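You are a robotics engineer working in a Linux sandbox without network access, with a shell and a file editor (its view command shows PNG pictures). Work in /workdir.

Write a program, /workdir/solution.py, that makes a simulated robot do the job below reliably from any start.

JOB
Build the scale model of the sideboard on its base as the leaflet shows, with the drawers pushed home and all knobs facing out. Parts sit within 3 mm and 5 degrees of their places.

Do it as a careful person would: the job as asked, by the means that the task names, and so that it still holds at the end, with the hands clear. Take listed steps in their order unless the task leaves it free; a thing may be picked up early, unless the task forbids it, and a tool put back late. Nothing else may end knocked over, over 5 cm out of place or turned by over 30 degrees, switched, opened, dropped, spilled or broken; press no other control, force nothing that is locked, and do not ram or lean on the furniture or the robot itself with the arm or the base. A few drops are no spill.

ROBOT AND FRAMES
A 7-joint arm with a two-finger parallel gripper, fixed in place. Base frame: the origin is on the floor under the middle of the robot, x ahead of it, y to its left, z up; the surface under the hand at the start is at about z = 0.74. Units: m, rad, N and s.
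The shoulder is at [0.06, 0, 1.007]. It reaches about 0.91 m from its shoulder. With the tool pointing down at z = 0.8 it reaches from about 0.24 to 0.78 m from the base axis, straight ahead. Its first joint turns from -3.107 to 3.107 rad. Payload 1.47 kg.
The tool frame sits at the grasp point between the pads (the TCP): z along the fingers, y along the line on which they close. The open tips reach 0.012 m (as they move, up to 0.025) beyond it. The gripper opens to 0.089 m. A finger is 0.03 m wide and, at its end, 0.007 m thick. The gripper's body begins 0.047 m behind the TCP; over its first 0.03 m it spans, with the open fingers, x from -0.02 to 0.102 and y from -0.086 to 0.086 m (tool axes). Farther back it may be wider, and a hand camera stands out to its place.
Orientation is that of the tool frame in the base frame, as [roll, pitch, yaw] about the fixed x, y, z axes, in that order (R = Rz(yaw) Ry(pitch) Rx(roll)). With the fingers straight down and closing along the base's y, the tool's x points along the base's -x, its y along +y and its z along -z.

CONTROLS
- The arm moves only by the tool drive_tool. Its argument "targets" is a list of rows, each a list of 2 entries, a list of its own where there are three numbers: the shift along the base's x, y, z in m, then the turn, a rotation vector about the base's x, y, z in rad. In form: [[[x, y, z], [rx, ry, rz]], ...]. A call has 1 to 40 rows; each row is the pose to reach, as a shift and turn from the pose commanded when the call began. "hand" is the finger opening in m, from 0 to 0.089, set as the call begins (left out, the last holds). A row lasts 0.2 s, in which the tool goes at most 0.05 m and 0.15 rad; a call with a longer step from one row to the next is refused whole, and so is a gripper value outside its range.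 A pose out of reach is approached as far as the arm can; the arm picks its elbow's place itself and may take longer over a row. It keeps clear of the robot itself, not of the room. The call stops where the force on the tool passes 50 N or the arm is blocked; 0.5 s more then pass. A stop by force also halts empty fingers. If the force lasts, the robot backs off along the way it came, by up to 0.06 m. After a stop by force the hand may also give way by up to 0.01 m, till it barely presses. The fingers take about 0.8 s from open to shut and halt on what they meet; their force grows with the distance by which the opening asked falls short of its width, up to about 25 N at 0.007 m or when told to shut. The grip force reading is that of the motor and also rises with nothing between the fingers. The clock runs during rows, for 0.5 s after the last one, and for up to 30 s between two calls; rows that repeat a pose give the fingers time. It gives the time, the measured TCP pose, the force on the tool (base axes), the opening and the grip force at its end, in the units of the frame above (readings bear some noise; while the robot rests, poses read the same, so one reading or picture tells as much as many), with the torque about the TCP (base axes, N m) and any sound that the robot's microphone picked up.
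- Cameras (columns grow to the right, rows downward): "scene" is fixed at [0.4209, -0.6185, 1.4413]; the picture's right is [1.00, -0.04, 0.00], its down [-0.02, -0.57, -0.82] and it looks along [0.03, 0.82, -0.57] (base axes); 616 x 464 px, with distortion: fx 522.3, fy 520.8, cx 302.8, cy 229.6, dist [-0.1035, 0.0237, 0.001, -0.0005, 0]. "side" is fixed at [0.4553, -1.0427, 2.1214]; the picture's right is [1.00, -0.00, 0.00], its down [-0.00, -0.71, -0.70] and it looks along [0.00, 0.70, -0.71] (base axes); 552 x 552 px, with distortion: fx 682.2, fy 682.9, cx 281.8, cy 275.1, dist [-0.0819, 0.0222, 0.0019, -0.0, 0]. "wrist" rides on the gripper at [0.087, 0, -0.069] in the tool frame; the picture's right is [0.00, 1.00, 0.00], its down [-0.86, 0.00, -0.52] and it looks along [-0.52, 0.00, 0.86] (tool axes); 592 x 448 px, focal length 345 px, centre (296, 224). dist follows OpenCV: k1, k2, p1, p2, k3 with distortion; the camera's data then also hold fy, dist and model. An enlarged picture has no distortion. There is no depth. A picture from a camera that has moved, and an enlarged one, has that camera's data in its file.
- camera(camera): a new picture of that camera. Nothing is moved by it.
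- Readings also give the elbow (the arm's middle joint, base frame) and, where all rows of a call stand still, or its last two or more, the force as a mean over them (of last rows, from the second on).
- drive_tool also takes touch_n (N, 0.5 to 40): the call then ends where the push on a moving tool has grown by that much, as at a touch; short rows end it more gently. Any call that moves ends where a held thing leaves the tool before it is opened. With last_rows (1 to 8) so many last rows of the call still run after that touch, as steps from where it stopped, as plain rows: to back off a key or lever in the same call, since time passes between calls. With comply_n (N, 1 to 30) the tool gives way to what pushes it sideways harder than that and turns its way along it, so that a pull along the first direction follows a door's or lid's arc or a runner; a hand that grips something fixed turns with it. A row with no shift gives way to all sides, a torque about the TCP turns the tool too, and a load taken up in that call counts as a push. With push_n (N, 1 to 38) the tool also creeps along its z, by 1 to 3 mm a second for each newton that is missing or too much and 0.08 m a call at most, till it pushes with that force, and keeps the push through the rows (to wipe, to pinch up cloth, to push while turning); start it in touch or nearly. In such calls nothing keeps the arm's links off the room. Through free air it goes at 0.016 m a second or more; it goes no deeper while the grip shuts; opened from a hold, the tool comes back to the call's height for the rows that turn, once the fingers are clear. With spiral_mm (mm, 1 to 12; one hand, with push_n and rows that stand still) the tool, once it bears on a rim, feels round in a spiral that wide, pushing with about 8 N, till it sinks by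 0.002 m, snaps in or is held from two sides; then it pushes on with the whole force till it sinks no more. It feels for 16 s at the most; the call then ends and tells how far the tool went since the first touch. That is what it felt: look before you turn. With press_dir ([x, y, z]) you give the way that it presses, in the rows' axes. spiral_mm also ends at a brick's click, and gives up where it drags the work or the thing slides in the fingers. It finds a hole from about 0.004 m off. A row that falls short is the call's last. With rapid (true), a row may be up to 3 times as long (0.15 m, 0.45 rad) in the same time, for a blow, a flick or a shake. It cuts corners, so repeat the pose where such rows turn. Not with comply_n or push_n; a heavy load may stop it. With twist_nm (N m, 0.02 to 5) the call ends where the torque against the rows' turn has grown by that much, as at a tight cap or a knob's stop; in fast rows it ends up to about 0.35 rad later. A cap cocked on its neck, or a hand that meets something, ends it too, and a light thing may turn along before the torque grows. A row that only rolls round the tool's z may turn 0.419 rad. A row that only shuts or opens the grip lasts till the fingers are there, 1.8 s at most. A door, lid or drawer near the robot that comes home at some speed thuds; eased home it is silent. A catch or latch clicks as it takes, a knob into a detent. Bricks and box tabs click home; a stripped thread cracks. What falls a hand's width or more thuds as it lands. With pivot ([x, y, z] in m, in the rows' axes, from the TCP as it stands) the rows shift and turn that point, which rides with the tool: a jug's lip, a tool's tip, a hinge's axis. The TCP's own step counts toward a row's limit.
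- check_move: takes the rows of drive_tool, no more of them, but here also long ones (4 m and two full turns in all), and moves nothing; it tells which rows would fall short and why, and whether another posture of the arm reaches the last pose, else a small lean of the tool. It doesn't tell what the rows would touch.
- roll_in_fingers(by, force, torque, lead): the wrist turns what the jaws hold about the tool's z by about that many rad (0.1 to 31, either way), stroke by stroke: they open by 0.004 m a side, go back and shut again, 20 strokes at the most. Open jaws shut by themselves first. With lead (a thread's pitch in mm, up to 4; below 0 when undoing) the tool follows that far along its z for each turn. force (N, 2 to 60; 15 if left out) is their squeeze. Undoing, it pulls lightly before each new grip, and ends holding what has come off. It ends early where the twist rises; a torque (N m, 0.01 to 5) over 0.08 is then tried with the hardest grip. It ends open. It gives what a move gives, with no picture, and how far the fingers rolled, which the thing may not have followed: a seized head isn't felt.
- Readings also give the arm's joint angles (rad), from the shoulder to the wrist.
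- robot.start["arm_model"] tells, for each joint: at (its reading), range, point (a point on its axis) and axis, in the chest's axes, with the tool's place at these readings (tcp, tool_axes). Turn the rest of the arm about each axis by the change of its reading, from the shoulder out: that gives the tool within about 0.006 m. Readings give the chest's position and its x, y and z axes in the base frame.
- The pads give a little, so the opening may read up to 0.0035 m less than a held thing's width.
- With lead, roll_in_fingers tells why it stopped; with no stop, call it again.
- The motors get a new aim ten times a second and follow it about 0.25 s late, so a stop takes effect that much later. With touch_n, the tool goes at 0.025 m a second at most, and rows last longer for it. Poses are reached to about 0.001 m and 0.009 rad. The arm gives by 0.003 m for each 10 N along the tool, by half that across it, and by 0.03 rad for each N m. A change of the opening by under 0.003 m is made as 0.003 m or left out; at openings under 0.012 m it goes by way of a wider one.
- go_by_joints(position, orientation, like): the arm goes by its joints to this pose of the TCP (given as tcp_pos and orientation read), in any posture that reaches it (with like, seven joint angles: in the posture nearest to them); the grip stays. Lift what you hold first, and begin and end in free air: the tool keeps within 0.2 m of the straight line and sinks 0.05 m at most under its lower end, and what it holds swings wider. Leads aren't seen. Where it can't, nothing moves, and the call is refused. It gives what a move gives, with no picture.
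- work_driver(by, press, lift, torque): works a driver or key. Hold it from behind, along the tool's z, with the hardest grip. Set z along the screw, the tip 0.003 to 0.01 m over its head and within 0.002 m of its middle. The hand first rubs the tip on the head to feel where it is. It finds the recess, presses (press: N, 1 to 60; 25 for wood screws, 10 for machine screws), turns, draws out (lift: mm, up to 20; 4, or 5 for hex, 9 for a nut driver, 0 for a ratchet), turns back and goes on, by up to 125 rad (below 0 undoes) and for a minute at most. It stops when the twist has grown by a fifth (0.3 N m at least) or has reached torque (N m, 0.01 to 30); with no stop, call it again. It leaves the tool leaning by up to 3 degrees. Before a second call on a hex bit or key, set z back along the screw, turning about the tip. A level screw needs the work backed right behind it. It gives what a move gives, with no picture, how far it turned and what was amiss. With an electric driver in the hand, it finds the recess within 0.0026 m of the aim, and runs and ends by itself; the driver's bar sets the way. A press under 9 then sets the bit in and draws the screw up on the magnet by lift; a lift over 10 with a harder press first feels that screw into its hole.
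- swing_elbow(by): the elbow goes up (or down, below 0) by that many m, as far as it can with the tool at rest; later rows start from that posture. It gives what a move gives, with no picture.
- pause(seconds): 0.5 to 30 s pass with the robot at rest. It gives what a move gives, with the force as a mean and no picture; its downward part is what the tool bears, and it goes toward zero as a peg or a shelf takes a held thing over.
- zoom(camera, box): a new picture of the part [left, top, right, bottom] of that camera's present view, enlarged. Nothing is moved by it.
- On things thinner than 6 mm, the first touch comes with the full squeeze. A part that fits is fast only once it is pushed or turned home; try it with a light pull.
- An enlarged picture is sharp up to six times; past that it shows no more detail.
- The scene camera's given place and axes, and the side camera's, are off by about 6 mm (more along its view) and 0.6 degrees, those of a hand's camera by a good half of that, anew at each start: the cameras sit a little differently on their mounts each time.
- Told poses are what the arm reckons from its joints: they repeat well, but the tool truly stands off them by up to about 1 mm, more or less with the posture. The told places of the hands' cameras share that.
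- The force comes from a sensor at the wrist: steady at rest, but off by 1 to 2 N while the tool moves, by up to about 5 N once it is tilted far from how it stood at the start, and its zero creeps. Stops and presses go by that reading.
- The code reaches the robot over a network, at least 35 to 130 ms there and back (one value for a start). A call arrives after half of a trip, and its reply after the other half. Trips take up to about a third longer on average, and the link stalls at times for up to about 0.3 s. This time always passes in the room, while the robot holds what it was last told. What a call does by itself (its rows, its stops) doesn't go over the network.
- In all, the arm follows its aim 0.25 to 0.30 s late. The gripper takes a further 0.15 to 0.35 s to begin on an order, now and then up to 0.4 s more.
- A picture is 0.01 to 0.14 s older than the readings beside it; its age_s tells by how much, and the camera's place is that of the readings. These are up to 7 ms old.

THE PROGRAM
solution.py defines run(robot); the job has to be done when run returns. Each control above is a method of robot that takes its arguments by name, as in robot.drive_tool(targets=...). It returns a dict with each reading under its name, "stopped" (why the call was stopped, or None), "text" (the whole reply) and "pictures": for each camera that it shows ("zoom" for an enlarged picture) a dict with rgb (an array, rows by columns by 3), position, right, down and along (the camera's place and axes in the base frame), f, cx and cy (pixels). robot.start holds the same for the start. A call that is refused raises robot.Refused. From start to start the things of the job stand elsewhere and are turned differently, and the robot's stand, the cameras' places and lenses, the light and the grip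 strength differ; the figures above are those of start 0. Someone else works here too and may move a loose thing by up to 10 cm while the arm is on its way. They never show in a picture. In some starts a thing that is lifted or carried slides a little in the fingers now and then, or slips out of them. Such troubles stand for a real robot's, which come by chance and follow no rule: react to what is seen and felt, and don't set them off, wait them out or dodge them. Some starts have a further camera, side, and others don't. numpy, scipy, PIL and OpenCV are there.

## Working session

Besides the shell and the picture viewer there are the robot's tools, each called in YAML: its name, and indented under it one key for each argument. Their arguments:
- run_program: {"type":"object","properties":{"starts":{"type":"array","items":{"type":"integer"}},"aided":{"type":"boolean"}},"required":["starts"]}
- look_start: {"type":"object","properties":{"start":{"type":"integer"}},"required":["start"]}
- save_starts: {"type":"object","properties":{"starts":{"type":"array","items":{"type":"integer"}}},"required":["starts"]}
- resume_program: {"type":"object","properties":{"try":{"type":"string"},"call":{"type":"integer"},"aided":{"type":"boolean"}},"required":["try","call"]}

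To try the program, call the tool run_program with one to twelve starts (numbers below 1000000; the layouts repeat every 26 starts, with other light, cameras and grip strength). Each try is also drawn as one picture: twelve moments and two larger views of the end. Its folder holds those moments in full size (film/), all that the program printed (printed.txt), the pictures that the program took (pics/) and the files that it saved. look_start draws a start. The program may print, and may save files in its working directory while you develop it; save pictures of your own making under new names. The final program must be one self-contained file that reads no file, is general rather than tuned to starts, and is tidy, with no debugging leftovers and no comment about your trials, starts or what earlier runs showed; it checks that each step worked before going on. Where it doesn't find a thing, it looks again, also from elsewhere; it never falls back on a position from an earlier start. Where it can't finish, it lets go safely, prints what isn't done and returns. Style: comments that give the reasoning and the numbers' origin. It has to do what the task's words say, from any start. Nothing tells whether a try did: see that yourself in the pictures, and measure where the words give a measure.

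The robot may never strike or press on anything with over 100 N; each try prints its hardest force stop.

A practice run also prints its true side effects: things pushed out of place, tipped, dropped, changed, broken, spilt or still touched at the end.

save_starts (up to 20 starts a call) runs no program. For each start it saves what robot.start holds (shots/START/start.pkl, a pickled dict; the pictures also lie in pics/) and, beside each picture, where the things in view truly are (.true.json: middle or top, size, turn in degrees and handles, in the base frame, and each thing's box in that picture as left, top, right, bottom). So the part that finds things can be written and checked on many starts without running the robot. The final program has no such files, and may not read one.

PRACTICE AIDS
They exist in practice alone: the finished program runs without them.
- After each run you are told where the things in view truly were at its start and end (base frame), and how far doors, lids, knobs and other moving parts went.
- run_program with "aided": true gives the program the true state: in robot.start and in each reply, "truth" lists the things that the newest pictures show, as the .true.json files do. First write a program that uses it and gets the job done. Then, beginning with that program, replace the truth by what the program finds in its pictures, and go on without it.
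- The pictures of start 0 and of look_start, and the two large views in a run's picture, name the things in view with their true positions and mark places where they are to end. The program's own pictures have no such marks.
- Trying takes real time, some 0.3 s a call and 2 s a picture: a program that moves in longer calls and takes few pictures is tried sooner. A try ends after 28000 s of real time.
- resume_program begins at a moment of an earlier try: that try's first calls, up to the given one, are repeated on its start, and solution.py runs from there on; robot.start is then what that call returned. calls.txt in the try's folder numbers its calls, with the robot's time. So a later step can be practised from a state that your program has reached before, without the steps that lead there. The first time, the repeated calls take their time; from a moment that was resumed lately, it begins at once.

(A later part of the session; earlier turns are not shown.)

```bash
cd /workdir; cat src/a_geom.py src/d_kit.py
```

```text
"""Builds the scale model of the sideboard as its leaflet shows.

Every part is known as a set of boxes. A part is located by laying the edges of those boxes
over the edges in the hand camera's pictures: where it lies, again just before the fingers
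close, in the hand over its place, and once more when it has been let go. The same boxes keep
the hand clear of everything on the bench. Parts go in by touch, and the depth that they reach
tells whether they are seated.

Lengths are in mm and poses are 4 x 4 matrices; metres appear only in the calls to the robot.
The model's frame stands on the middle of its base: x to the right as seen from the front,
y to the back, z up. The front is the side that faces the robot, as the leaflet does.
"""
import contextlib
import functools
import itertools

import cv2
import numpy as np
from scipy.spatial import cKDTree
from scipy.spatial.transform import Rotation

TABLE = 740.0
X, Y, Z = np.eye(3)


class Trouble(Exception):
    """A step did not work out; the message says which and how."""


# ---------------------------------------------------------------------------- poses

def pose(shift=(0, 0, 0), turn=(0, 0, 0)):
    """A pose from a shift and a rotation vector."""
    result = np.eye(4)
    result[:3, :3] = Rotation.from_rotvec(turn).as_matrix()
    result[:3, 3] = shift
    return result


def spin(axis, degrees):
    return pose(turn=np.radians(degrees) * np.asarray(axis, float))


def inverse(frame):
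    return np.linalg.inv(frame)


def apply(frame, points):
    return np.asarray(points, float) @ frame[:3, :3].T + frame[:3, 3]


def shifted(frame, shift):
    """The pose moved along the robot's axes."""
    return pose(shift) @ frame


def turn_of(frame):
    return Rotation.from_matrix(frame[:3, :3]).as_rotvec()


def angle_between(first, second):
    return np.degrees(np.linalg.norm(turn_of(first @ inverse(second))))


def distance(first, second):
    return np.linalg.norm(first[:3, 3] - second[:3, 3])


def heading(vector):
    return np.degrees(np.arctan2(vector[1], vector[0]))


def wrapped(degrees):
    return (degrees + 180.0) % 360.0 - 180.0


# ---------------------------------------------------------------------------- shapes

def block(x, y, z, chamfer=0.2, upright_chamfer=None):
    """A box; each extent is a width about zero or a pair of limits.

    Edges that are not chamfered are rounded by about 0.2 mm. A chamfer of None marks a box
    that only stands in for a round thing and has no edges to look for.
    """
    limits = np.array([sorted(e) if np.ndim(e) else (-e / 2, e / 2) for e in (x, y, z)], float)
    return limits[:, 0], limits[:, 1], chamfer, chamfer if upright_chamfer is None else upright_chamfer


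class Solids:
    """Boxes somewhere in the room, as things that hide others or stand in the way."""

    def __init__(self, axes=(), centres=(), halves=()):
        self.axes = np.reshape(axes, (-1, 3, 3))
        self.centres = np.reshape(centres, (-1, 3))
        self.halves = np.reshape(halves, (-1, 3))

    @classmethod
    def of(cls, blocks):
        low, high = (np.array([b[k] for b in blocks]) for k in (0, 1))
        return cls([np.eye(3)] * len(low), (low + high) / 2, (high - low) / 2)

    def __add__(self, other):
        return Solids(np.r_[self.axes, other.axes], np.r_[self.centres, other.centres],
                      np.r_[self.halves, other.halves])

    def at(self, frame):
        return Solids(frame[:3, :3] @ self.axes, apply(frame, self.centres), self.halves)

    def grown(self, margin):
        return Solids(self.axes, self.centres, self.halves + margin)

    def corners(self):
        signs = np.array(list(itertools.product((-1, 1), repeat=3)))
        return self.centres[:, None] + np.einsum("mij,mkj->mki", self.axes, self.halves[:, None] * signs)

    def span(self, direction):
        """The least and the greatest coordinate along a direction."""
        along = self.corners() @ direction
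        return along.min(), along.max()

    def local(self, points):
        """The points in the frame of each box, by box and point."""
        return (points[None] - self.centres[:, None]) @ self.axes

    def contain(self, points):
        return (np.abs(self.local(points)) <= self.halves[:, None]).all(2).any(0)

    def hide(self, points, eyes):
        """For each point, whether a box cuts the line from it to the eye."""
        start = self.local(points)
        way = self.local(np.atleast_2d(eyes)) - start
        way[np.abs(way) < 1e-9] = 1e-9
        first, second = ((s * self.halves[:, None] - start) / way for s in (-1, 1))
        enter, leave = np.minimum(first, second).max(2), np.maximum(first, second).min(2)
        return ((enter < leave) & (leave > 0) & (enter < 1)).any(0)

    def gap(self, other, enough=60.0):
        """The least gap between the two sets, from their separating axes; below 0 they overlap."""
        between = other.centres[None] - self.centres[:, None]
        radii = np.linalg.norm(self.halves, axis=1)[:, None] + np.linalg.norm(other.halves, axis=1)
        i, j = np.nonzero(np.linalg.norm(between, axis=2) - radii < enough)
        if not len(i):
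            return enough
        mine, theirs = self.axes[i].transpose(0, 2, 1), other.axes[j].transpose(0, 2, 1)
        crossed = np.cross(mine[:, :, None], theirs[:, None]).reshape(-1, 9, 3)
        length = np.linalg.norm(crossed, axis=2, keepdims=True)
        crossed = np.where(length > 1e-3, crossed / np.maximum(length, 1e-3), mine[:, :1])
        axes = np.concatenate([mine, theirs, crossed], axis=1)
        apart = (np.abs(axes @ between[i, j, :, None]) - np.abs(axes @ self.axes[i]) @ self.halves[i, :, None]
                 - np.abs(axes @ other.axes[j]) @ other.halves[j, :, None])
        return min(enough, apart.max(1).min())


class Shape:
    """A rigid thing made of boxes, with points spread along its outer edges.

    Holes are sunk into it and marks are painted on it; both only add edges.
    """

    def __init__(self, blocks, holes=(), marks=(), spacing=3.0):
        self.solids = Solids.of(blocks)
        filled, hollow = Solids.of([*blocks, *marks]), Solids.of(holes)
        quadrants = np.array(list(itertools.product((-1, 1), repeat=2)))
        found = {}
        for low, high, *chamfers in [*blocks, *holes, *marks]:
            for axis in range(3 if chamfers[0] is not None else 0):
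                across = np.delete(np.eye(3), axis, axis=0)
                length, chamfer = high[axis] - low[axis], chamfers[axis == 2]
                count = max(2, round(length / spacing))
                for quadrant in quadrants if length > 0.5 else ():
                    points = np.tile(np.where(quadrant @ across > 0, high, low), (count, 1))
                    points[:, axis] = low[axis] + chamfer + (length - 2 * chamfer) * (np.arange(count) + 0.5) / count
                    # An outer edge has wood in just one of the four quadrants round it.
                    probes = points + 0.1 * (quadrants @ across)[:, None]
                    wood = np.array([filled.contain(p) & ~hollow.contain(p) for p in probes])
                    for k in np.flatnonzero(wood.sum(0) == 1):
                        normals = -quadrants[wood[:, k].argmax()][:, None] * across
                        found[tuple(points[k].round(1))] = (points[k], np.eye(3)[axis], normals, chamfer, length)
        self.points, self.tangents, self.normals, self.chamfers, lengths = map(np.array, zip(*found.values()))
        # Short edges fix what long ones leave free, so they must not be outvoted.
        self.weights = np.minimum(1.0, np.sqrt(12.0 / lengths))

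    @classmethod
    def joined(cls, members):
        """Several shapes, each with its pose, to be fitted as one."""
        whole = cls.__new__(cls)
        whole.solids = sum((shape.solids.at(frame) for shape, frame in members), Solids())
        whole.points = np.concatenate([apply(frame, shape.points) for shape, frame in members])
        whole.tangents = np.concatenate([shape.tangents @ frame[:3, :3].T for shape, frame in members])
        whole.normals = np.concatenate([shape.normals @ frame[:3, :3].T for shape, frame in members])
        whole.chamfers = np.concatenate([shape.chamfers for shape, _ in members])
        whole.weights = np.concatenate([shape.weights for shape, _ in members])
        return whole


class Thing:
    """A shape at a pose in the robot's frame."""

    def __init__(self, shape, frame):
        self.shape, self.frame = shape, frame

    def solids(self):
        return self.shape.solids.at(self.frame)


def solids_of(things):
    return sum((thing.solids() for thing in things), Solids())


# ---------------------------------------------------------------------------- the hand

WIDEST = 89.0
# The camera's nominal mount in the tool frame: columns are its right, down and along.
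MOUNT = pose((86.7, 0, -69.3), (0, -np.arcsin(0.517), 0)) @ spin(Z, 90)


def tip_reach(opening):
    """How far the tips lie beyond the TCP: the fingers swing on 55 mm links (fitted by touch)."""
    return np.sqrt(55.0 ** 2 - (opening / 2 - 10) ** 2) - 30.0


def fingers(opening):
    """Pads, their backing, knuckles and links in the tool frame, from pictures of the hand."""
    tip, blocks = tip_reach(opening), []
    for side in (-1, 1):
        for width, thickness, near, far in ((30, 7, 0, 38), (17, 13, 7, 50), (26, 20, 36, 55), (24, 36, 46, 60),
                                            (24, min(50, 86.5 - opening / 2), 58, 110)):
            blocks.append(block(width, (side * opening / 2, side * (opening / 2 + thickness)), (tip - far, tip - near)))
    return Solids.of(blocks)


# Palm, gripper with wrist, and the camera on its bracket.
HAND_BODY = Solids.of([block(46, 100, (-85, -47)), block((-60, 45), 100, (-290, -85)), block((45, 112), 50, (-140, -47))])


def hand(opening):
    return fingers(opening) + HAND_BODY


def touching(tool, way, opening, solids):
    """The tool, moved along the way to where its fingers, coming from afar, first touch the solids."""
    tool = shifted(tool, -150 * way)
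    for _ in range(80):
        tool = shifted(tool, way * max(0.0, fingers(opening).at(tool).gap(solids)))
    return tool


# ---------------------------------------------------------------------------- the kit
# Sizes were measured in rectified close-ups of the hand camera. Each part has the model's
# axes, as it stands in the model, and its origin in the middle of its main body.

class Handle:
    """Where a part can be pinched: the fingers come from up to the point and close along the axis.

    depths are how far the tips may pass the point, the best first. Handles with a cost of 2
    are for parts that have fallen over.
    """

    def __init__(self, point, up, axis, width, depths, cost=0.0, rolls=(0,)):
        self.point, self.up, self.axis, self.width = np.array(point, float), up, axis, width
        self.depths, self.cost, self.rolls = depths, cost, rolls


class Grasp:
    """The tool's pose in the part's frame. It is pitched about the closing axis, and rolled off it."""

    PAD = np.array([(x, 0, -z) for x in np.linspace(-15, 15, 11) for z in range(38)])

    def __init__(self, handle, turn, depth, flip, pitch, roll):
        up, closing = handle.up, flip * handle.axis
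        square = np.eye(4)
        square[:3, :3] = np.c_[np.cross(closing, -up), closing, -up]
        square = square @ spin(Y, pitch)
        tool = square @ spin(X, roll)
        # The patch of the pad that lies on the part is centred under the handle's point.
        pad = apply(tool, self.PAD)
        heights = pad @ up - (pad @ up).min()
        patch = pad[heights <= depth].mean(0)
        self.depth = depth + handle.width / 2 * abs(np.sin(np.radians(roll)))
        tip = handle.point - patch + up * (patch @ up - (pad @ up).min() - self.depth)
        behind = pose(-tip_reach(handle.width) * Z)
        self.tool = turn @ shifted(tool, tip) @ behind
        # A thin part turns to lie flat between the pads; a wide one is held as it was met.
        self.closed = turn @ shifted(square, tip) @ behind if handle.width < 20 else self.tool
        # 6 mm a side clears the error of a located part, and 3.5 mm frees one that is let go.
        self.width, self.opening = handle.width, min(handle.width + 12, WIDEST)
        self.release = np.clip(handle.width + 7, 12.0, WIDEST)
        self.cost = handle.cost + handle.depths.index(depth) + abs(pitch) / 20 + abs(roll) / 4


class Kind:
    """A sort of part. alike lists the axes about which half a turn leaves it the same.

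    size is that of its main body, and rests are the ways in which it may be set on the bench.
    """

    def __init__(self, name, shape, size, alike, handles, rests=()):
        self.name, self.shape, self.size, self.handles, self.rests = name, shape, np.array(size), handles, rests
        self.alike = [np.eye(4)] + [spin(axis, 180) for axis in alike]
        self.body = Shape([block(*size)])

    def grasps(self):
        """All ways to pinch it, the plainest first."""
        grasps = [Grasp(handle, *choice) for handle in self.handles for choice in itertools.product(
            self.alike, handle.depths, (-1, 1), (0, -8, 8, -18, 18, -30, 30, -45, 45, -60, 60), handle.rolls)]
        return sorted({tuple(grasp.tool.round(2).ravel()): grasp for grasp in grasps}.values(), key=lambda grasp: grasp.cost)

    def nearest(self, frame, other):
        """The pose, among those that look the same as frame, that is turned least from other."""
        return min((frame @ turn for turn in self.alike), key=lambda turned: angle_between(turned, other))

    def mistakes(self):
        """The turns after which its body has nearly the same outline, but the part is another way round."""
        turns = []
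        for vector in Rotation.create_group("O").as_rotvec():
            turn = pose(turn=vector)
            if (np.abs(np.abs(turn[:3, :3]) @ self.size - self.size).max() < 21
                    and all(angle_between(self.nearest(turn, other), other) > 1 for other in turns)):
                turns.append(turn)
        return turns


def wall_kind(name, sides):
    """An upright, 10 x 80 x 90 with 7 mm tenons; grooves and a shelf ledge on the given sides."""
    blocks = [block(10, 65, 90), block((-1.7 if -1 in sides else -5, 1.7), 75, 90)]
    blocks += [block((5 * s, 9 * s), 64, (-7, -3), 0.4) for s in sides]
    handles = [Handle((0, 0, 45), Z, X, 10, (22,)), Handle((0, 0, 45), Z, Y, 80, (22,), 2)]
    for end in (-1, 1):
        blocks += [block(10, (37.5 * end, 40 * end), 90), block(6, (14 * end, 28 * end), 104, 1.2, 0.2)]
        blocks += [block((5 * s, 9 * s), (29 * end, 32 * end), (-3, 0), 0.4) for s in sides]
        handles += [Handle((12 * end, 0, 45), Z, Y, 80, (26,), 2), Handle((0, 40 * end, 25), end * Y, X, 10, (22,), 2)]
        handles += [Handle((5 * end, 0, z), end * X, Y, 80, (8,), 2) for z in (0, 30)]
    return Kind(name, Shape(blocks), (10, 80, 90), [Z] * (len(sides) - 1), handles)


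def shelf_kind(name, length):
    # On the tray the tips pass below the shelf, and there is room to lean the fingers.
    handles = [Handle((x, 0, 3), Z, Y, 56, (10, 4.7), 1.5 * (x > 0), (0, -12, 12)) for x in (0, length / 2 - 18)]
    handles += [Handle((0, 0, 3), Z, X, length, (4.7,), 2)] * (length < WIDEST)
    return Kind(name, Shape([block(length, 56, 6, 0.8)]), (length, 56, 6), (X, Y, Z), handles, [np.eye(4)])


def edge_handles(length, middles):
    """A board's handles on its upper edge, and on its side edges for when it leans on another."""
    handles = [Handle((x, 0, 44.5), Z, Y, 4, (16, 6), 0, (0, -4, 4)) for x in middles]
    for side in (-1, 1):
        handles += [Handle((side * (length / 2 - 10), 0, 44.5), Z, Y, 4, (16, 6), 2)]
        handles += [Handle((side * length / 2, 0, z), side * X, Y, 4, (16,), 2) for z in (-25, 0, 25)]
    return handles


def board_kind(name, length):
    handles = edge_handles(length, [0])
    if length < WIDEST:
        handles += [Handle((0, y, 44.5), Z, X, length, (22,), 2) for y in (0, 12)]
        handles += [Handle((0, 2, z), Y, X, length, (3.2,), 2) for z in (0, 30)]
    return Kind(name, Shape([block(length, 4, 89, 0.8)]), (length, 4, 89), (X, Y, Z), handles)


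WALL_X = np.array([-174.0, -72.0, 0.0, 72.0, 174.0])
BAY_X = (WALL_X[1:] + WALL_X[:-1]) / 2
END, DIVIDER = wall_kind("end", (1,)), wall_kind("divider", (-1, 1))
WIDE_SHELF, NARROW_SHELF = shelf_kind("wide shelf", 91), shelf_kind("narrow shelf", 61)
WIDE_BOARD, NARROW_BOARD = board_kind("wide backboard", 98), board_kind("narrow backboard", 68)
# A door is taken beside its knob; it has five dark slats on both faces.
DOOR = Kind("door", Shape([block(98, 4, 89, 0.8), block(7.5, (-10, -4), (34.5, 40.5))],
                          marks=[block((x - 3.8, x + 3.8), 4.3, 62, 0.0) for x in range(-30, 31, 15)]), (98, 4, 89), (),
            edge_handles(98, [-23, 23]) + [Handle((0, -10, 37.5), -Y, X, 7.5, (7,), 2)])
# Only the front, above the knob, can be held while a drawer goes in. The other handles fetch it.
DRAWER = Kind("drawer", Shape([block(61, (-36, -31), 41, 0.6), block(9.5, (-46, -36), 9.5, None),
                               block((-29, -26), (-31, 36), (-20.5, 15.5)), block((26, 29), (-31, 36), (-20.5, 15.5)),
                               block(52, (33, 36), (-20.5, 15.5)), block(52, (-31, 33), (-20.5, -17.5))]), (59, 72, 39), (),
              [Handle((0, -33.5, 20.5), Z, Y, 5, (12,)), Handle((0, 12, 15.5), Z, X, 58, (25,), 0.5),
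               Handle((-27.5, 0, 15.5), Z, X, 3, (15,), 1), Handle((27.5, 0, 15.5), Z, X, 3, (15,), 1),
               Handle((0, 34.5, 15.5), Z, Y, 3, (15,), 1), Handle((0, 12, -20.5), -Z, X, 58, (25,), 2),
               Handle((0, -36, 0), -Y, X, 61, (14,), 2), Handle((0, 36, 0), Y, X, 58, (25,), 2),
               Handle((-29, 0, 0), -X, Y, 72, (20,), 2), Handle((29, 0, 0), X, Y, 72, (20,), 2)],
              [np.eye(4), spin(X, -90)])
# No finger fits between the two planks, so the second one is held by its upper 4 mm only.
PLANK = Kind("top plank", Shape([block(370, 41.6, 11)], [block((x - 3.25, x + 3.25), 14.5, (-5.5, 2)) for x in WALL_X]),
             (370, 41.6, 11), (Z,), [Handle((0, 0, 5.5), Z, Y, 41.6, (9, 4))])

BASE_TOP = TABLE + 32.0
BASE = Shape([block(364, 80, (-11, 0)), block(320, 106, (-32, -17), None)],
             [block((x - 3.25, x + 3.25), (13.75 * s, 28.25 * s), (-8, 0)) for x in WALL_X for s in (-1, 1)])


class Place:
    """Where a part of a kind belongs, and the straight way on which it gets there.

    stroke is the length of that way from where the part first could touch the model. A part
    may be let go short of home by one of the given lengths, to be pushed the rest of the way.
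    """

    def __init__(self, kind, frame, way, stroke, shorts=(0.0,), holder=None):
        self.kind, self.frame, self.way, self.stroke, self.shorts, self.holder = kind, frame, way, stroke, shorts, holder
        # A drawer is carried above its floor, by about half of its 2 mm of room under the ledges.
        self.lift = 1.2 * Z * (abs(way @ Z) < 0.5)

    def at(self, frame):
        return Place(self.kind, frame @ self.frame, frame[:3, :3] @ self.way, self.stroke, self.shorts)

    def proud(self, frame, points):
        """How far short of home these points of a part at this pose are."""
        return (apply(self.frame, points) - apply(self.kind.nearest(frame, self.frame), points)) @ self.way

    def holds(self, frame):
        """Whether a part at this pose is on the way in, though perhaps not home."""
        offset = (frame - self.frame)[:3, 3]
        return (np.linalg.norm(np.cross(offset, self.way)) < 5 and abs(offset @ self.way) < self.stroke + 2
                and angle_between(self.kind.nearest(frame, self.frame), self.frame) < 8)


# The leaflet's steps 2 to 8; the base of step 1 is already on its jig. Walls sink by their
# 7 mm tenons, shelves rest on ledges 42 mm up, and the backboards stop the drawers.
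BAYS = [(BAY_X[k], WIDE_SHELF, WIDE_BOARD) for k in (0, 3)] + [(BAY_X[k], NARROW_SHELF, NARROW_BOARD) for k in (1, 2)]
STEPS = [
    [Place(END, pose((WALL_X[k], 0, 45)) @ spin(Z, turn), -Z, 7) for k, turn in ((4, 180), (0, 0))],
    [Place(DIVIDER, pose((x, 0, 45)), -Z, 7) for x in WALL_X[3:0:-1]],
    [Place(shelf, pose((x, 0, 45)), -Z, 48) for x, shelf, _ in BAYS],
    [Place(board, pose((x, 35, 44.5)), -Z, 90) for x, _, board in BAYS],
    [Place(DRAWER, pose((BAY_X[k], -3, z + 20.5)), Y, 73, (0, 12)) for k, z in ((1, 0), (2, 0), (1, 48))],
    [Place(DOOR, pose((BAY_X[k], -35, 44.5)), -Z, 90) for k in (0, 3)],
    [Place(PLANK, pose((0, y, 95.5)), -Z, 7, np.arange(0, 7.6, 0.5)) for y in (21, -21)],
]


class Holder:
    """A rack or tray with its origin on the bench top; each spot may hold one of its kinds."""

    def __init__(self, name, blocks, spots, kinds, outlines, slot=None):
        slots = [block(*(np.add(spot[k], (-slot[k] / 2, slot[k] / 2)) for k in (0, 1)), (8, blocks[0][1][2]))
                 for spot in spots if slot]
        self.name, self.shape, self.kinds = name, Shape(blocks, slots, spacing=4.0), kinds
        self.spots = [pose(spot) for spot in spots]
        self.members = [(Shape(blocks, spacing=5.0), np.eye(4)), *zip(outlines, self.spots)]
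        self.full = Shape.joined(self.members)


# Parts stand 8 mm above the bench in the racks' slots; the shelves lie on two rails.
WALL_RACK = Holder("rack of uprights", [block(222, 100, (0, 24.5))], [(46 * k, 0, 60) for k in range(-2, 3)],
                   [END] * 2 + [DIVIDER] * 3, [Shape([block(10, 80, 90)], spacing=5.0)] * 5, (12, 84))
BOARD_RACK = Holder("rack of boards", [block(116, 218, (0, 25))], [(0, 38 * k - 95, 52.5) for k in range(6)],
                    [DOOR, NARROW_BOARD, WIDE_BOARD] * 2,
                    [Shape([block(length, 4, 89, 0.8)], spacing=5.0) for length in (98, 98, 68, 68, 98, 98)], (102, 4.8))
TRAY = Holder("tray", [block(208, 132, (0, 4), None), block(210, (-66, -30), (4, 18)), block(210, (30, 66), (4, 18))],
              [(x, y, 21) for x in (-47, 62) for y in (-48, 48)], [WIDE_SHELF, NARROW_SHELF] * 2,
              [WIDE_SHELF.shape] * 2 + [NARROW_SHELF.shape] * 2)
# The leaflet leans back by 30 degrees from its lower edge; the second box is its prop.
LEAFLET = Shape.joined([(Shape([block(422, (0, 3), (2, 304))], spacing=8.0), spin(X, -30))])
LEAFLET.solids += Solids.of([block(422, (60, 170), (0, 100))])
```

```bash
cd /workdir; cat src/b_vision.py
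```

```text
# ---------------------------------------------------------------------------- pictures

def edge_field(image):
    """Edge direction (as a doubled angle) times a strength that saturates at 1.

    Gradients count relative to the brightness, so that shade and exposure matter little. Steps
    under about 3 % a pixel, such as wood grain and noise, stay weak.
    """
    image = cv2.GaussianBlur(image, (0, 0), 0.7)
    scale = 8 * (image.mean(2, keepdims=True) + 40)
    gx, gy = cv2.Sobel(image, cv2.CV_32F, 1, 0) / scale, cv2.Sobel(image, cv2.CV_32F, 0, 1) / scale
    xx, yy, xy = (gx * gx).mean(2), (gy * gy).mean(2), (gx * gy).mean(2)
    field = np.dstack([xx - yy, 2 * xy]) / (xx + yy + 0.03 ** 2)[..., None]
    return cv2.GaussianBlur(field.astype(np.float32), (0, 0), 0.6)


def doubled(normals):
    return np.stack([normals[..., 0] ** 2 - normals[..., 1] ** 2, 2 * normals[..., 0] * normals[..., 1]], axis=-1)


def told_camera(picture):
    frame = np.eye(4)
    frame[:3, :3] = Rotation.from_matrix(np.c_[picture["right"], picture["down"], picture["along"]]).as_matrix()
    frame[:3, 3] = 1000 * np.asarray(picture["position"])
    return frame


class Lens:
    """How the camera really sits, as a correction to its told pose; shared by all views."""

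    def __init__(self):
        self.offset = np.eye(4)


class View:
    """One picture; robot holds the parts of the robot that may be in its way."""

    def __init__(self, picture, lens, robot=Solids()):
        self.image = picture["rgb"].astype(np.float32)
        self.size = np.array(self.image.shape[1::-1])
        self.focal, self.centre = picture["f"], np.array([picture["cx"], picture["cy"]])
        self.told, self.lens, self.robot = told_camera(picture), lens, robot

    @property
    def camera(self):
        return self.told @ self.lens.offset

    def pixels(self, seen):
        """Array coordinates of points that are given in the camera's frame."""
        return seen[..., :2] / np.maximum(seen[..., 2:], 1.0) * self.focal + self.centre - 0.5

    def shows(self, points, blockers):
        seen = apply(inverse(self.camera), points)
        pixels = self.pixels(seen)
        shown = (seen[:, 2] > 10) & (pixels > 3).all(1) & (pixels < self.size - 4).all(1)
        shown[shown] = ~(blockers + self.robot).hide(points[shown], self.camera[:3, 3])
        return shown

    def colours(self, points):
        where = self.pixels(apply(inverse(self.camera), points)).astype(np.float32)
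        return cv2.remap(self.image, where[None], None, cv2.INTER_LINEAR)[0]

    def edges(self, shape, frame, blockers):
        """The shape's edge points that show: their places on it, normals in the picture, weights."""
        to_camera = inverse(self.camera) @ frame
        towards = inverse(to_camera)[:3, 3] - shape.points
        towards /= np.linalg.norm(towards, axis=1, keepdims=True)
        facing = np.einsum("nkj,nj->nk", shape.normals, towards)
        use = (facing.max(1) > 0.03) & (np.abs((towards * shape.tangents).sum(1)) < 0.985)
        outside = shape.points + 0.25 * shape.normals.sum(1)
        use[use] = self.shows(apply(frame, outside[use]), blockers + shape.solids.at(frame))
        normals, facing = shape.normals[use], facing[use]
        # A chamfer has two edges. The one that shows best is the outline, or else the one
        # beside the face that looks up less, since the light comes from above.
        lit = normals @ frame[2, :3]
        outline = facing.min(1) < 0
        darker = np.where(np.abs(lit[:, 0] - lit[:, 1]) > 0.3, lit.argmin(1), facing.argmin(1))
        on_face = np.where(outline, np.where(facing.sum(1) > 0, facing.argmin(1), facing.argmax(1)), darker)
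        points = shape.points[use] - shape.chamfers[use, None] * normals[np.arange(len(normals)), 1 - on_face]
        along = self.pixels(apply(to_camera, points + shape.tangents[use])) - self.pixels(apply(to_camera, points))
        along /= np.linalg.norm(along, axis=1, keepdims=True) + 1e-9
        return points, along[:, ::-1] * (1, -1), shape.weights[use]

    def crossings(self, seen, normals, reach):
        """The four strongest picture edges within reach (mm) of each point, along its normal."""
        pixels = self.pixels(seen)
        span = max(reach * self.focal / np.median(seen[:, 2]), 3.0)
        step = max(span / 12, 0.5)
        offsets = step * np.arange(-round(span / step) - 2, round(span / step) + 3)
        image = cv2.GaussianBlur(self.image, (0, 0), max(0.6, 0.7 * step))
        line = pixels[:, None] + offsets[:, None] * normals[:, None]
        sideways = max(1.5, step) * (normals[:, ::-1] * (1, -1))[:, None]
        profile = sum(cv2.remap(image, (line + k * sideways).astype(np.float32), None, cv2.INTER_LINEAR,
                                borderMode=cv2.BORDER_REPLICATE) for k in (-1, 0, 1)) / 3
        slope = np.sqrt(((profile[:, 2:] - profile[:, :-2]) ** 2).mean(2)) * max(1.0, 1 / step)
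        before, here, after = slope[:, :-2], slope[:, 1:-1], slope[:, 2:]
        strength = np.where((here > before) & (here >= after), here / (profile[:, 2:-2].mean(2) + 40), 0)
        vertex = offsets[2:-2] + step * 0.5 * (before - after) / np.minimum(before - 2 * here + after, -1e-6)
        best = np.argsort(-strength, axis=1)[:, :4]
        strength = np.take_along_axis(strength, best, 1)
        strength = np.where(strength > 0.03, strength ** 2 / (strength ** 2 + 0.08 ** 2), 0)
        return (pixels * normals).sum(1, keepdims=True) + np.take_along_axis(vertex, best, 1), strength

    def plan(self, ground, size, height):
        """The picture laid out on a level plane; ground maps the plan's pixels to the robot's x, y."""
        columns, rows = np.meshgrid(np.arange(size[0]), np.arange(size[1]))
        points = np.dstack([np.dstack([columns, rows, np.ones_like(rows)]) @ ground.T, np.full(rows.shape, height)])
        where = self.pixels(apply(inverse(self.camera), points)).astype(np.float32)
        free = np.ones(self.image.shape[:2], np.uint8)
        for corners in self.robot.grown(3.0).corners():
            seen = apply(inverse(self.camera), corners)
            if seen[:, 2].min() > 10:
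                cv2.fillConvexPoly(free, cv2.convexHull(self.pixels(seen).astype(np.int32)), 0)
        valid = cv2.erode(cv2.remap(free, where, None, cv2.INTER_NEAREST), np.ones((5, 5)))
        return cv2.remap(self.image, where, None, cv2.INTER_LINEAR), valid


class Camera:
    """One of the cameras. The fixed ones distort, except in enlarged pictures, so they always enlarge."""

    def __init__(self, robot, name):
        self.robot, self.name, self.lens = robot, name, Lens()
        self.whole = View(robot.start["pictures"][name], self.lens)

    def picture(self, frame, points, margin):
        """A picture from the told pose, enlarged as far as it holds the points with a margin (mm)."""
        whole = self.whole
        low, high = np.zeros(2), whole.size
        seen = apply(inverse(frame @ self.lens.offset), np.reshape(points, (-1, 3)))
        seen = seen[seen[:, 2] > 20]
        if len(seen):
            pixels, rim = whole.pixels(seen), margin * whole.focal / seen[:, 2:]
            low, high = np.clip([(pixels - rim).min(0), (pixels + rim).max(0)], 0, whole.size)
        zoom = np.clip((whole.size / np.maximum(high - low, 1)).min(), 1.0, 6.0)
        if zoom < 1.1 and self.name == "wrist":
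            return self.robot.camera(camera=self.name)["pictures"][self.name]
        half = whole.size / max(zoom, 1.1) / 2
        middle = np.clip((low + high) / 2, half, whole.size - half)
        box = np.r_[middle - half, middle + half].round().astype(int).tolist()
        return self.robot.zoom(camera=self.name, box=box)["pictures"]["zoom"]


# ---------------------------------------------------------------------------- fitting shapes

class Fit:
    """A fitted pose; score is the share of the shown edges that the pictures bear out."""

    def __init__(self, frame, score=0.0, shown=0.0):
        self.frame, self.score, self.shown = frame, score, shown

    @property
    def evidence(self):
        """Borne edges count for the fit and missed ones against it; chance bears out up to half."""
        return self.shown * (self.score - 0.55)


def leeway(x, y, z, about_x, about_y, about_z):
    """Spreads of a pose in mm and degrees, as a vector in mm and radians."""
    return np.r_[x, y, z, np.radians([about_x, about_y, about_z])]


def refine(views, shape, start, spread, blockers, pivot=None, reaches=(2.0, 1.0, 0.6), calibrate=False):
    """Moves the shape until its edges lie on those in the pictures.

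    spread is how far it may be from start, along and about the axes of pivot (the robot's axes
    at the shape's origin by default). With calibrate, the camera's seat is fitted as well.
    """
    pivot = pose(start[:3, 3]) if pivot is None else pivot
    seat = leeway(5, 5, 5, 0.6, 0.6, 0.6) if calibrate else np.full(6, 1e-6)
    prior = np.diag(1 / np.r_[spread, seat] ** 2)
    lens, first_seat = views[0].lens, views[0].lens.offset
    change, frame = np.zeros(12), start
    for reach in reaches:
        found = []
        for view in views:
            points, normals, weights = view.edges(shape, frame, blockers)
            if len(points) > 3:
                seen = apply(inverse(view.camera) @ frame, points)
                found.append((view, points, normals, weights, *view.crossings(seen, normals, reach)))
        if not found:
            return Fit(start)
        for width in reach * np.array([0.6, 0.5, 0.4, 0.3, 0.25]):
            normal, right, borne, shown = prior.copy(), -prior @ change, 0.0, 0.0
            for view, points, normals, weights, places, strengths in found:
                seen = apply(inverse(view.camera) @ frame, points)
                pixel = seen[:, 2:] / view.focal
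                misses = (places - (view.pixels(seen) * normals).sum(1, keepdims=True)) * pixel
                trust = strengths / (1 + (misses / np.maximum(width, 0.7 * pixel)) ** 2) ** 2
                pick = np.arange(len(points)), trust.argmax(1)
                # Errors along one edge are alike, so each point is given a generous 0.3 mm.
                weight = weights * trust[pick] / (0.3 ** 2 + pixel[:, 0] ** 2)
                slope = np.c_[normals, -(normals * seen[:, :2]).sum(1) / seen[:, 2]]
                turned = slope @ (inverse(view.camera) @ pivot)[:3, :3]
                lever = apply(inverse(pivot) @ frame, points) - change[:3]
                rows = np.c_[turned, np.cross(lever, turned), -slope, -np.cross(seen, slope)]
                normal += rows.T @ (weight[:, None] * rows)
                right += rows.T @ (weight * misses[pick])
                hit = (np.abs(misses) < np.maximum(0.4, pixel)) * np.minimum(1.0, 2 * strengths)
                borne, shown = borne + weights @ hit.max(1), shown + weights.sum()
            change += np.linalg.solve(normal, right)
            frame = pivot @ pose(change[:3], change[3:6]) @ inverse(pivot) @ start
            if calibrate:
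                lens.offset = first_seat @ pose(change[6:9], change[9:])
    return Fit(frame, borne / shown, shown)


def search(views, shape, start, spans, blockers, pivot=None, step=1.0, keep=3):
    """Tries a grid of poses within spans of start (as in refine) and gives the best distinct ones."""
    pivot = pose(start[:3, 3]) if pivot is None else pivot
    to_pivot = inverse(pivot) @ start
    seen = [(view, *view.edges(shape, start, blockers)) for view in views]
    seen = [entry for entry in seen if len(entry[1]) > 3]
    if not seen:
        return []
    lever = np.linalg.norm(apply(to_pivot, np.concatenate([entry[1] for entry in seen])), axis=1)
    steps = np.r_[[step] * 3, [1.5 * step / np.percentile(lever, 85)] * 3]
    grids = [s * np.arange(-int(span / s), int(span / s) + 1) for span, s in zip(spans, steps)]
    shifts = np.array(list(itertools.product(*grids[:3])))
    turns = np.array(list(itertools.product(*grids[3:])))
    scores = np.zeros((len(turns), len(shifts)))
    for view, *edges in seen:
        points, normals, weights = (column[::len(edges[0]) // 250 + 1] for column in edges)
        to_camera = inverse(view.camera) @ pivot
        points = apply(to_pivot, points)
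        shrink = min(1.0, 1.3 / step * np.median(apply(to_camera, points)[:, 2]) / view.focal)
        field = edge_field(cv2.resize(view.image, None, fx=shrink, fy=shrink, interpolation=cv2.INTER_AREA))
        wanted = doubled(normals) * weights[:, None]
        for k, turn in enumerate(turns):
            moved = apply(to_camera @ pose(turn=turn), points) + (shifts @ to_camera[:3, :3].T)[:, None]
            where = ((view.pixels(moved) + 0.5) * shrink - 0.5).astype(np.float32)
            scores[k] += np.einsum("snk,nk->s", cv2.remap(field, where, None, cv2.INTER_LINEAR), wanted)
    best = []
    for index in np.argsort(-scores, axis=None)[:300]:
        change = np.r_[shifts[index % len(shifts)], turns[index // len(shifts)]]
        if len(best) < keep and all(np.abs((change - other) / steps).max() > 2.5 for other in best):
            best.append(change)
    return [pivot @ pose(change[:3], change[3:]) @ to_pivot for change in best]


def locate(views, shape, start, spans, spread, blockers, pivot=None, step=1.0):
    """Search, then refine; gives the fit that the pictures bear out best."""
    guesses = search(views, shape, start, spans, blockers, pivot, step)
    fits = [refine(views, shape, guess, spread, blockers, pivot, (2 * step, 1.0, 0.6)) for guess in guesses]
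    return max(fits, key=lambda fit: fit.score, default=Fit(start))


class Strays:
    """The edges in a set of views that none of the known things accounts for."""

    def __init__(self, views, middle, known):
        self.views, self.fields, self.scales, self.known = views, [], [], solids_of(known)
        for view in views:
            # At 1.5 mm a pixel, a board's two faces still have an edge each.
            scale = min(1.0, np.linalg.norm(middle - view.camera[:3, 3]) / view.focal / 1.5)
            field = edge_field(cv2.resize(view.image, None, fx=scale, fy=scale, interpolation=cv2.INTER_AREA))
            explained = np.zeros(field.shape[:2], np.uint8)
            for thing in known:
                points = view.edges(thing.shape, thing.frame, self.known)[0]
                for pixel in (view.pixels(apply(inverse(view.camera) @ thing.frame, points)) + 0.5) * scale:
                    cv2.circle(explained, pixel.astype(int).tolist(), 2, 1, -1)
            self.fields.append(field * (explained == 0)[..., None])
            self.scales.append(scale)

    def sample(self, points, blur):
        """For each view: its camera's axes, the points as it sees them, and the edge field there."""
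        for view, field, scale in zip(self.views, self.fields, self.scales):
            seen = apply(inverse(view.camera), points)
            where = ((view.pixels(seen) + 0.5) * scale - 0.5).astype(np.float32)
            yield view.camera[:3, :3], seen, cv2.remap(cv2.GaussianBlur(field, (0, 0), blur), where, None, cv2.INTER_LINEAR)

    def lines(self, points, count):
        """Those of the points that most surely lie on an edge, and its direction at each.

        An edge in a picture puts the true one in a plane through the camera. On a true edge the
        planes of all views share one direction.
        """
        spread = 0.0
        for axes, seen, value in self.sample(points, 0.5):
            angle = np.arctan2(value[..., 1], value[..., 0]) / 2
            normals = np.dstack([np.cos(angle), np.sin(angle)])
            planes = np.dstack([normals, -(normals * seen[..., :2]).sum(2) / seen[..., 2]]) @ axes.T
            spread = spread + np.einsum("mn,mni,mnj->mnij", np.linalg.norm(value, axis=2) / (planes ** 2).sum(2), planes, planes)
        spread, points = spread.reshape(-1, 3, 3), points.reshape(-1, 3)
        strong = np.argsort(-np.trace(spread, axis1=1, axis2=2))[:10 * count]
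        strong = strong[~self.known.grown(1.0).contain(points[strong])]
        sizes, directions = np.linalg.eigh(spread[strong])
        best = np.argsort(sizes @ (10, -2, -1))[:count]
        return points[strong[best]], directions[best, :, 0]

    def support(self, shape, turns, shifts, blur):
        """How well a box lies on them at each pose. It needs edges that run two ways, in several views."""
        sample = np.linspace(0, len(shape.points) - 1, 64).astype(int)
        axes, total = turns.as_matrix().transpose(0, 2, 1), 0.0
        for camera, seen, value in self.sample(shape.points[sample] @ axes + shifts[:, None], blur):
            ahead = shape.tangents[sample] @ axes @ camera
            along = ahead[..., :2] - seen[..., :2] * ahead[..., 2:] / seen[..., 2:]
            total = total - (value * doubled(along)).sum(2) / ((along ** 2).sum(2) + 0.05)
        ways = np.sqrt(np.maximum(total, 0) ** 2 @ shape.tangents[sample])
        return ways.sum(1) ** 2 - (ways ** 2).sum(1)

    def poses(self, shape, low, high, allowed):
        """Likely poses of a box that lies any way round between the corners low and high.

        Each first guess has one of its edges on a found line. The better ones climb by small changes.
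        """
        random = np.random.default_rng(0)
        points, directions = self.lines(random.uniform(low, high, (800, 1000, 3)), 3000)
        line, edge = random.integers(len(points), size=60000), random.integers(len(shape.points), size=60000)
        between = np.cross(shape.tangents[edge], directions[line])
        between *= (np.arccos((shape.tangents[edge] * directions[line]).sum(1)) / np.linalg.norm(between, axis=1))[:, None]
        turns = Rotation.from_rotvec(directions[line] * random.uniform(0, 2 * np.pi, (len(line), 1))) * Rotation.from_rotvec(between)
        shifts = points[line] - turns.apply(shape.points[edge])
        for keep, brood, blur, step in ((1500, 1, 2.0, 0), (300, 20, 1.6, 5), (100, 60, 1.2, 4), (40, 100, 0.8, 3), (40, 100, 0.6, 1.5)):
            parents = np.repeat(np.arange(len(shifts)), brood)
            # Steps come in all sizes, and the first child of each parent is its copy.
            size = step * random.uniform(size=(len(parents), 1)) * (np.arange(len(parents)) % brood > 0)[:, None]
            turns = turns[parents] * Rotation.from_rotvec(size * random.normal(0, 0.025, (len(parents), 3)))
            shifts = shifts[parents] + size * random.normal(size=(len(parents), 3))
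            scores = np.concatenate([self.support(shape, turns[k:k + 6000], shifts[k:k + 6000], blur)
                                     for k in range(0, len(shifts), 6000)])
            chosen = []
            for k in (brood * np.arange(len(scores) // brood) + scores.reshape(-1, brood).argmax(1))[
                    np.argsort(-scores.reshape(-1, brood).max(1))]:
                crowd = (np.linalg.norm(shifts[chosen] - shifts[k], axis=1) < 8).sum()
                if crowd <= keep // 100 and allowed(pose(shifts[k], turns[int(k)].as_rotvec())):
                    chosen.append(k)
                    if len(chosen) == keep:
                        break
            turns, shifts = turns[chosen], shifts[chosen]
        return [pose(shift, turn) for shift, turn in zip(shifts, turns.as_rotvec())]


class Plan:
    """A rectangle of the bench in which shapes are looked for at any place and heading."""

    PIXEL = 2.0

    def __init__(self, views, frame, xs, ys):
        self.views, self.frame, self.fields = views, frame, {}
        self.size = (int((xs[1] - xs[0]) / self.PIXEL), int((ys[1] - ys[0]) / self.PIXEL))
        self.ground = np.c_[self.PIXEL * frame[:2, :2], apply(frame, (xs[0], ys[0], 0))[:2]]

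    def field(self, height):
        """Edges at this height agree between the views; those at other heights smear out."""
        if height not in self.fields:
            plans = [view.plan(self.ground, self.size, height) for view in self.views]
            total = sum(edge_field(image) * valid[..., None] for image, valid in plans)
            count = np.maximum(sum(valid for _, valid in plans), 1)[..., None]
            self.fields[height] = cv2.GaussianBlur((total / count).astype(np.float32), (0, 0), 0.8)
        return self.fields[height]

    def candidates(self, shape, rest, count, headings=360):
        """The likeliest poses of the shape when it rests as in rest, by the edges of its top faces."""
        points, tangents = apply(rest, shape.points), shape.tangents @ rest[:3, :3].T
        above = apply(rest, shape.points + 0.25 * shape.normals.sum(1))
        top = ((shape.normals @ rest[2, :3]).max(1) > 0.4) & (np.abs(tangents[:, 2]) < 0.2)
        top &= ~shape.solids.at(rest).hide(above, above + 500 * Z) & (points[:, 2] > TABLE + 2)
        levels = []
        while top.any() and len(levels) < 2:
            level = max((top & (np.abs(points[:, 2] - z) < 5.5) for z in np.unique(points[top, 2].round())), key=np.sum)
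            if not levels or level.sum() > 0.3 * levels[0].sum():
                levels.append(level)
            top &= ~level
        radius = np.linalg.norm(points[:, :2], axis=1).max()
        half = int(radius / self.PIXEL) + 2
        best, best_heading = np.full(self.size[::-1], -1.0), np.zeros(self.size[::-1])
        for angle in np.linspace(0, headings, int(np.radians(headings) * radius / 4.0), endpoint=False):
            turn, score = spin(Z, angle)[:2, :2], 0.0
            for level in levels:
                kernel = np.zeros((2 * half + 1, 2 * half + 1, 2), np.float32)
                cells = np.round(points[level, :2] @ turn.T / self.PIXEL).astype(int) + half
                np.add.at(kernel, (cells[:, 1], cells[:, 0]), -doubled(tangents[level, :2] @ turn.T))
                field = self.field(round(np.median(points[level, 2])))
                score = score + sum(cv2.filter2D(field[..., k], -1, kernel[..., k], borderType=cv2.BORDER_CONSTANT)
                                    for k in (0, 1))
            best_heading[score > best] = angle
            best = np.maximum(best, score)
        peaks = np.argwhere((best == cv2.dilate(best, np.ones((7, 7)))) & (best > 0))
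        peaks = sorted(peaks, key=lambda peak: -best[tuple(peak)])[:count]
        offset = heading(self.frame[:3, 0])
        return [pose((*self.ground @ (column, row, 1), 0)) @ spin(Z, offset + best_heading[row, column]) @ rest
                for row, column in peaks]
```

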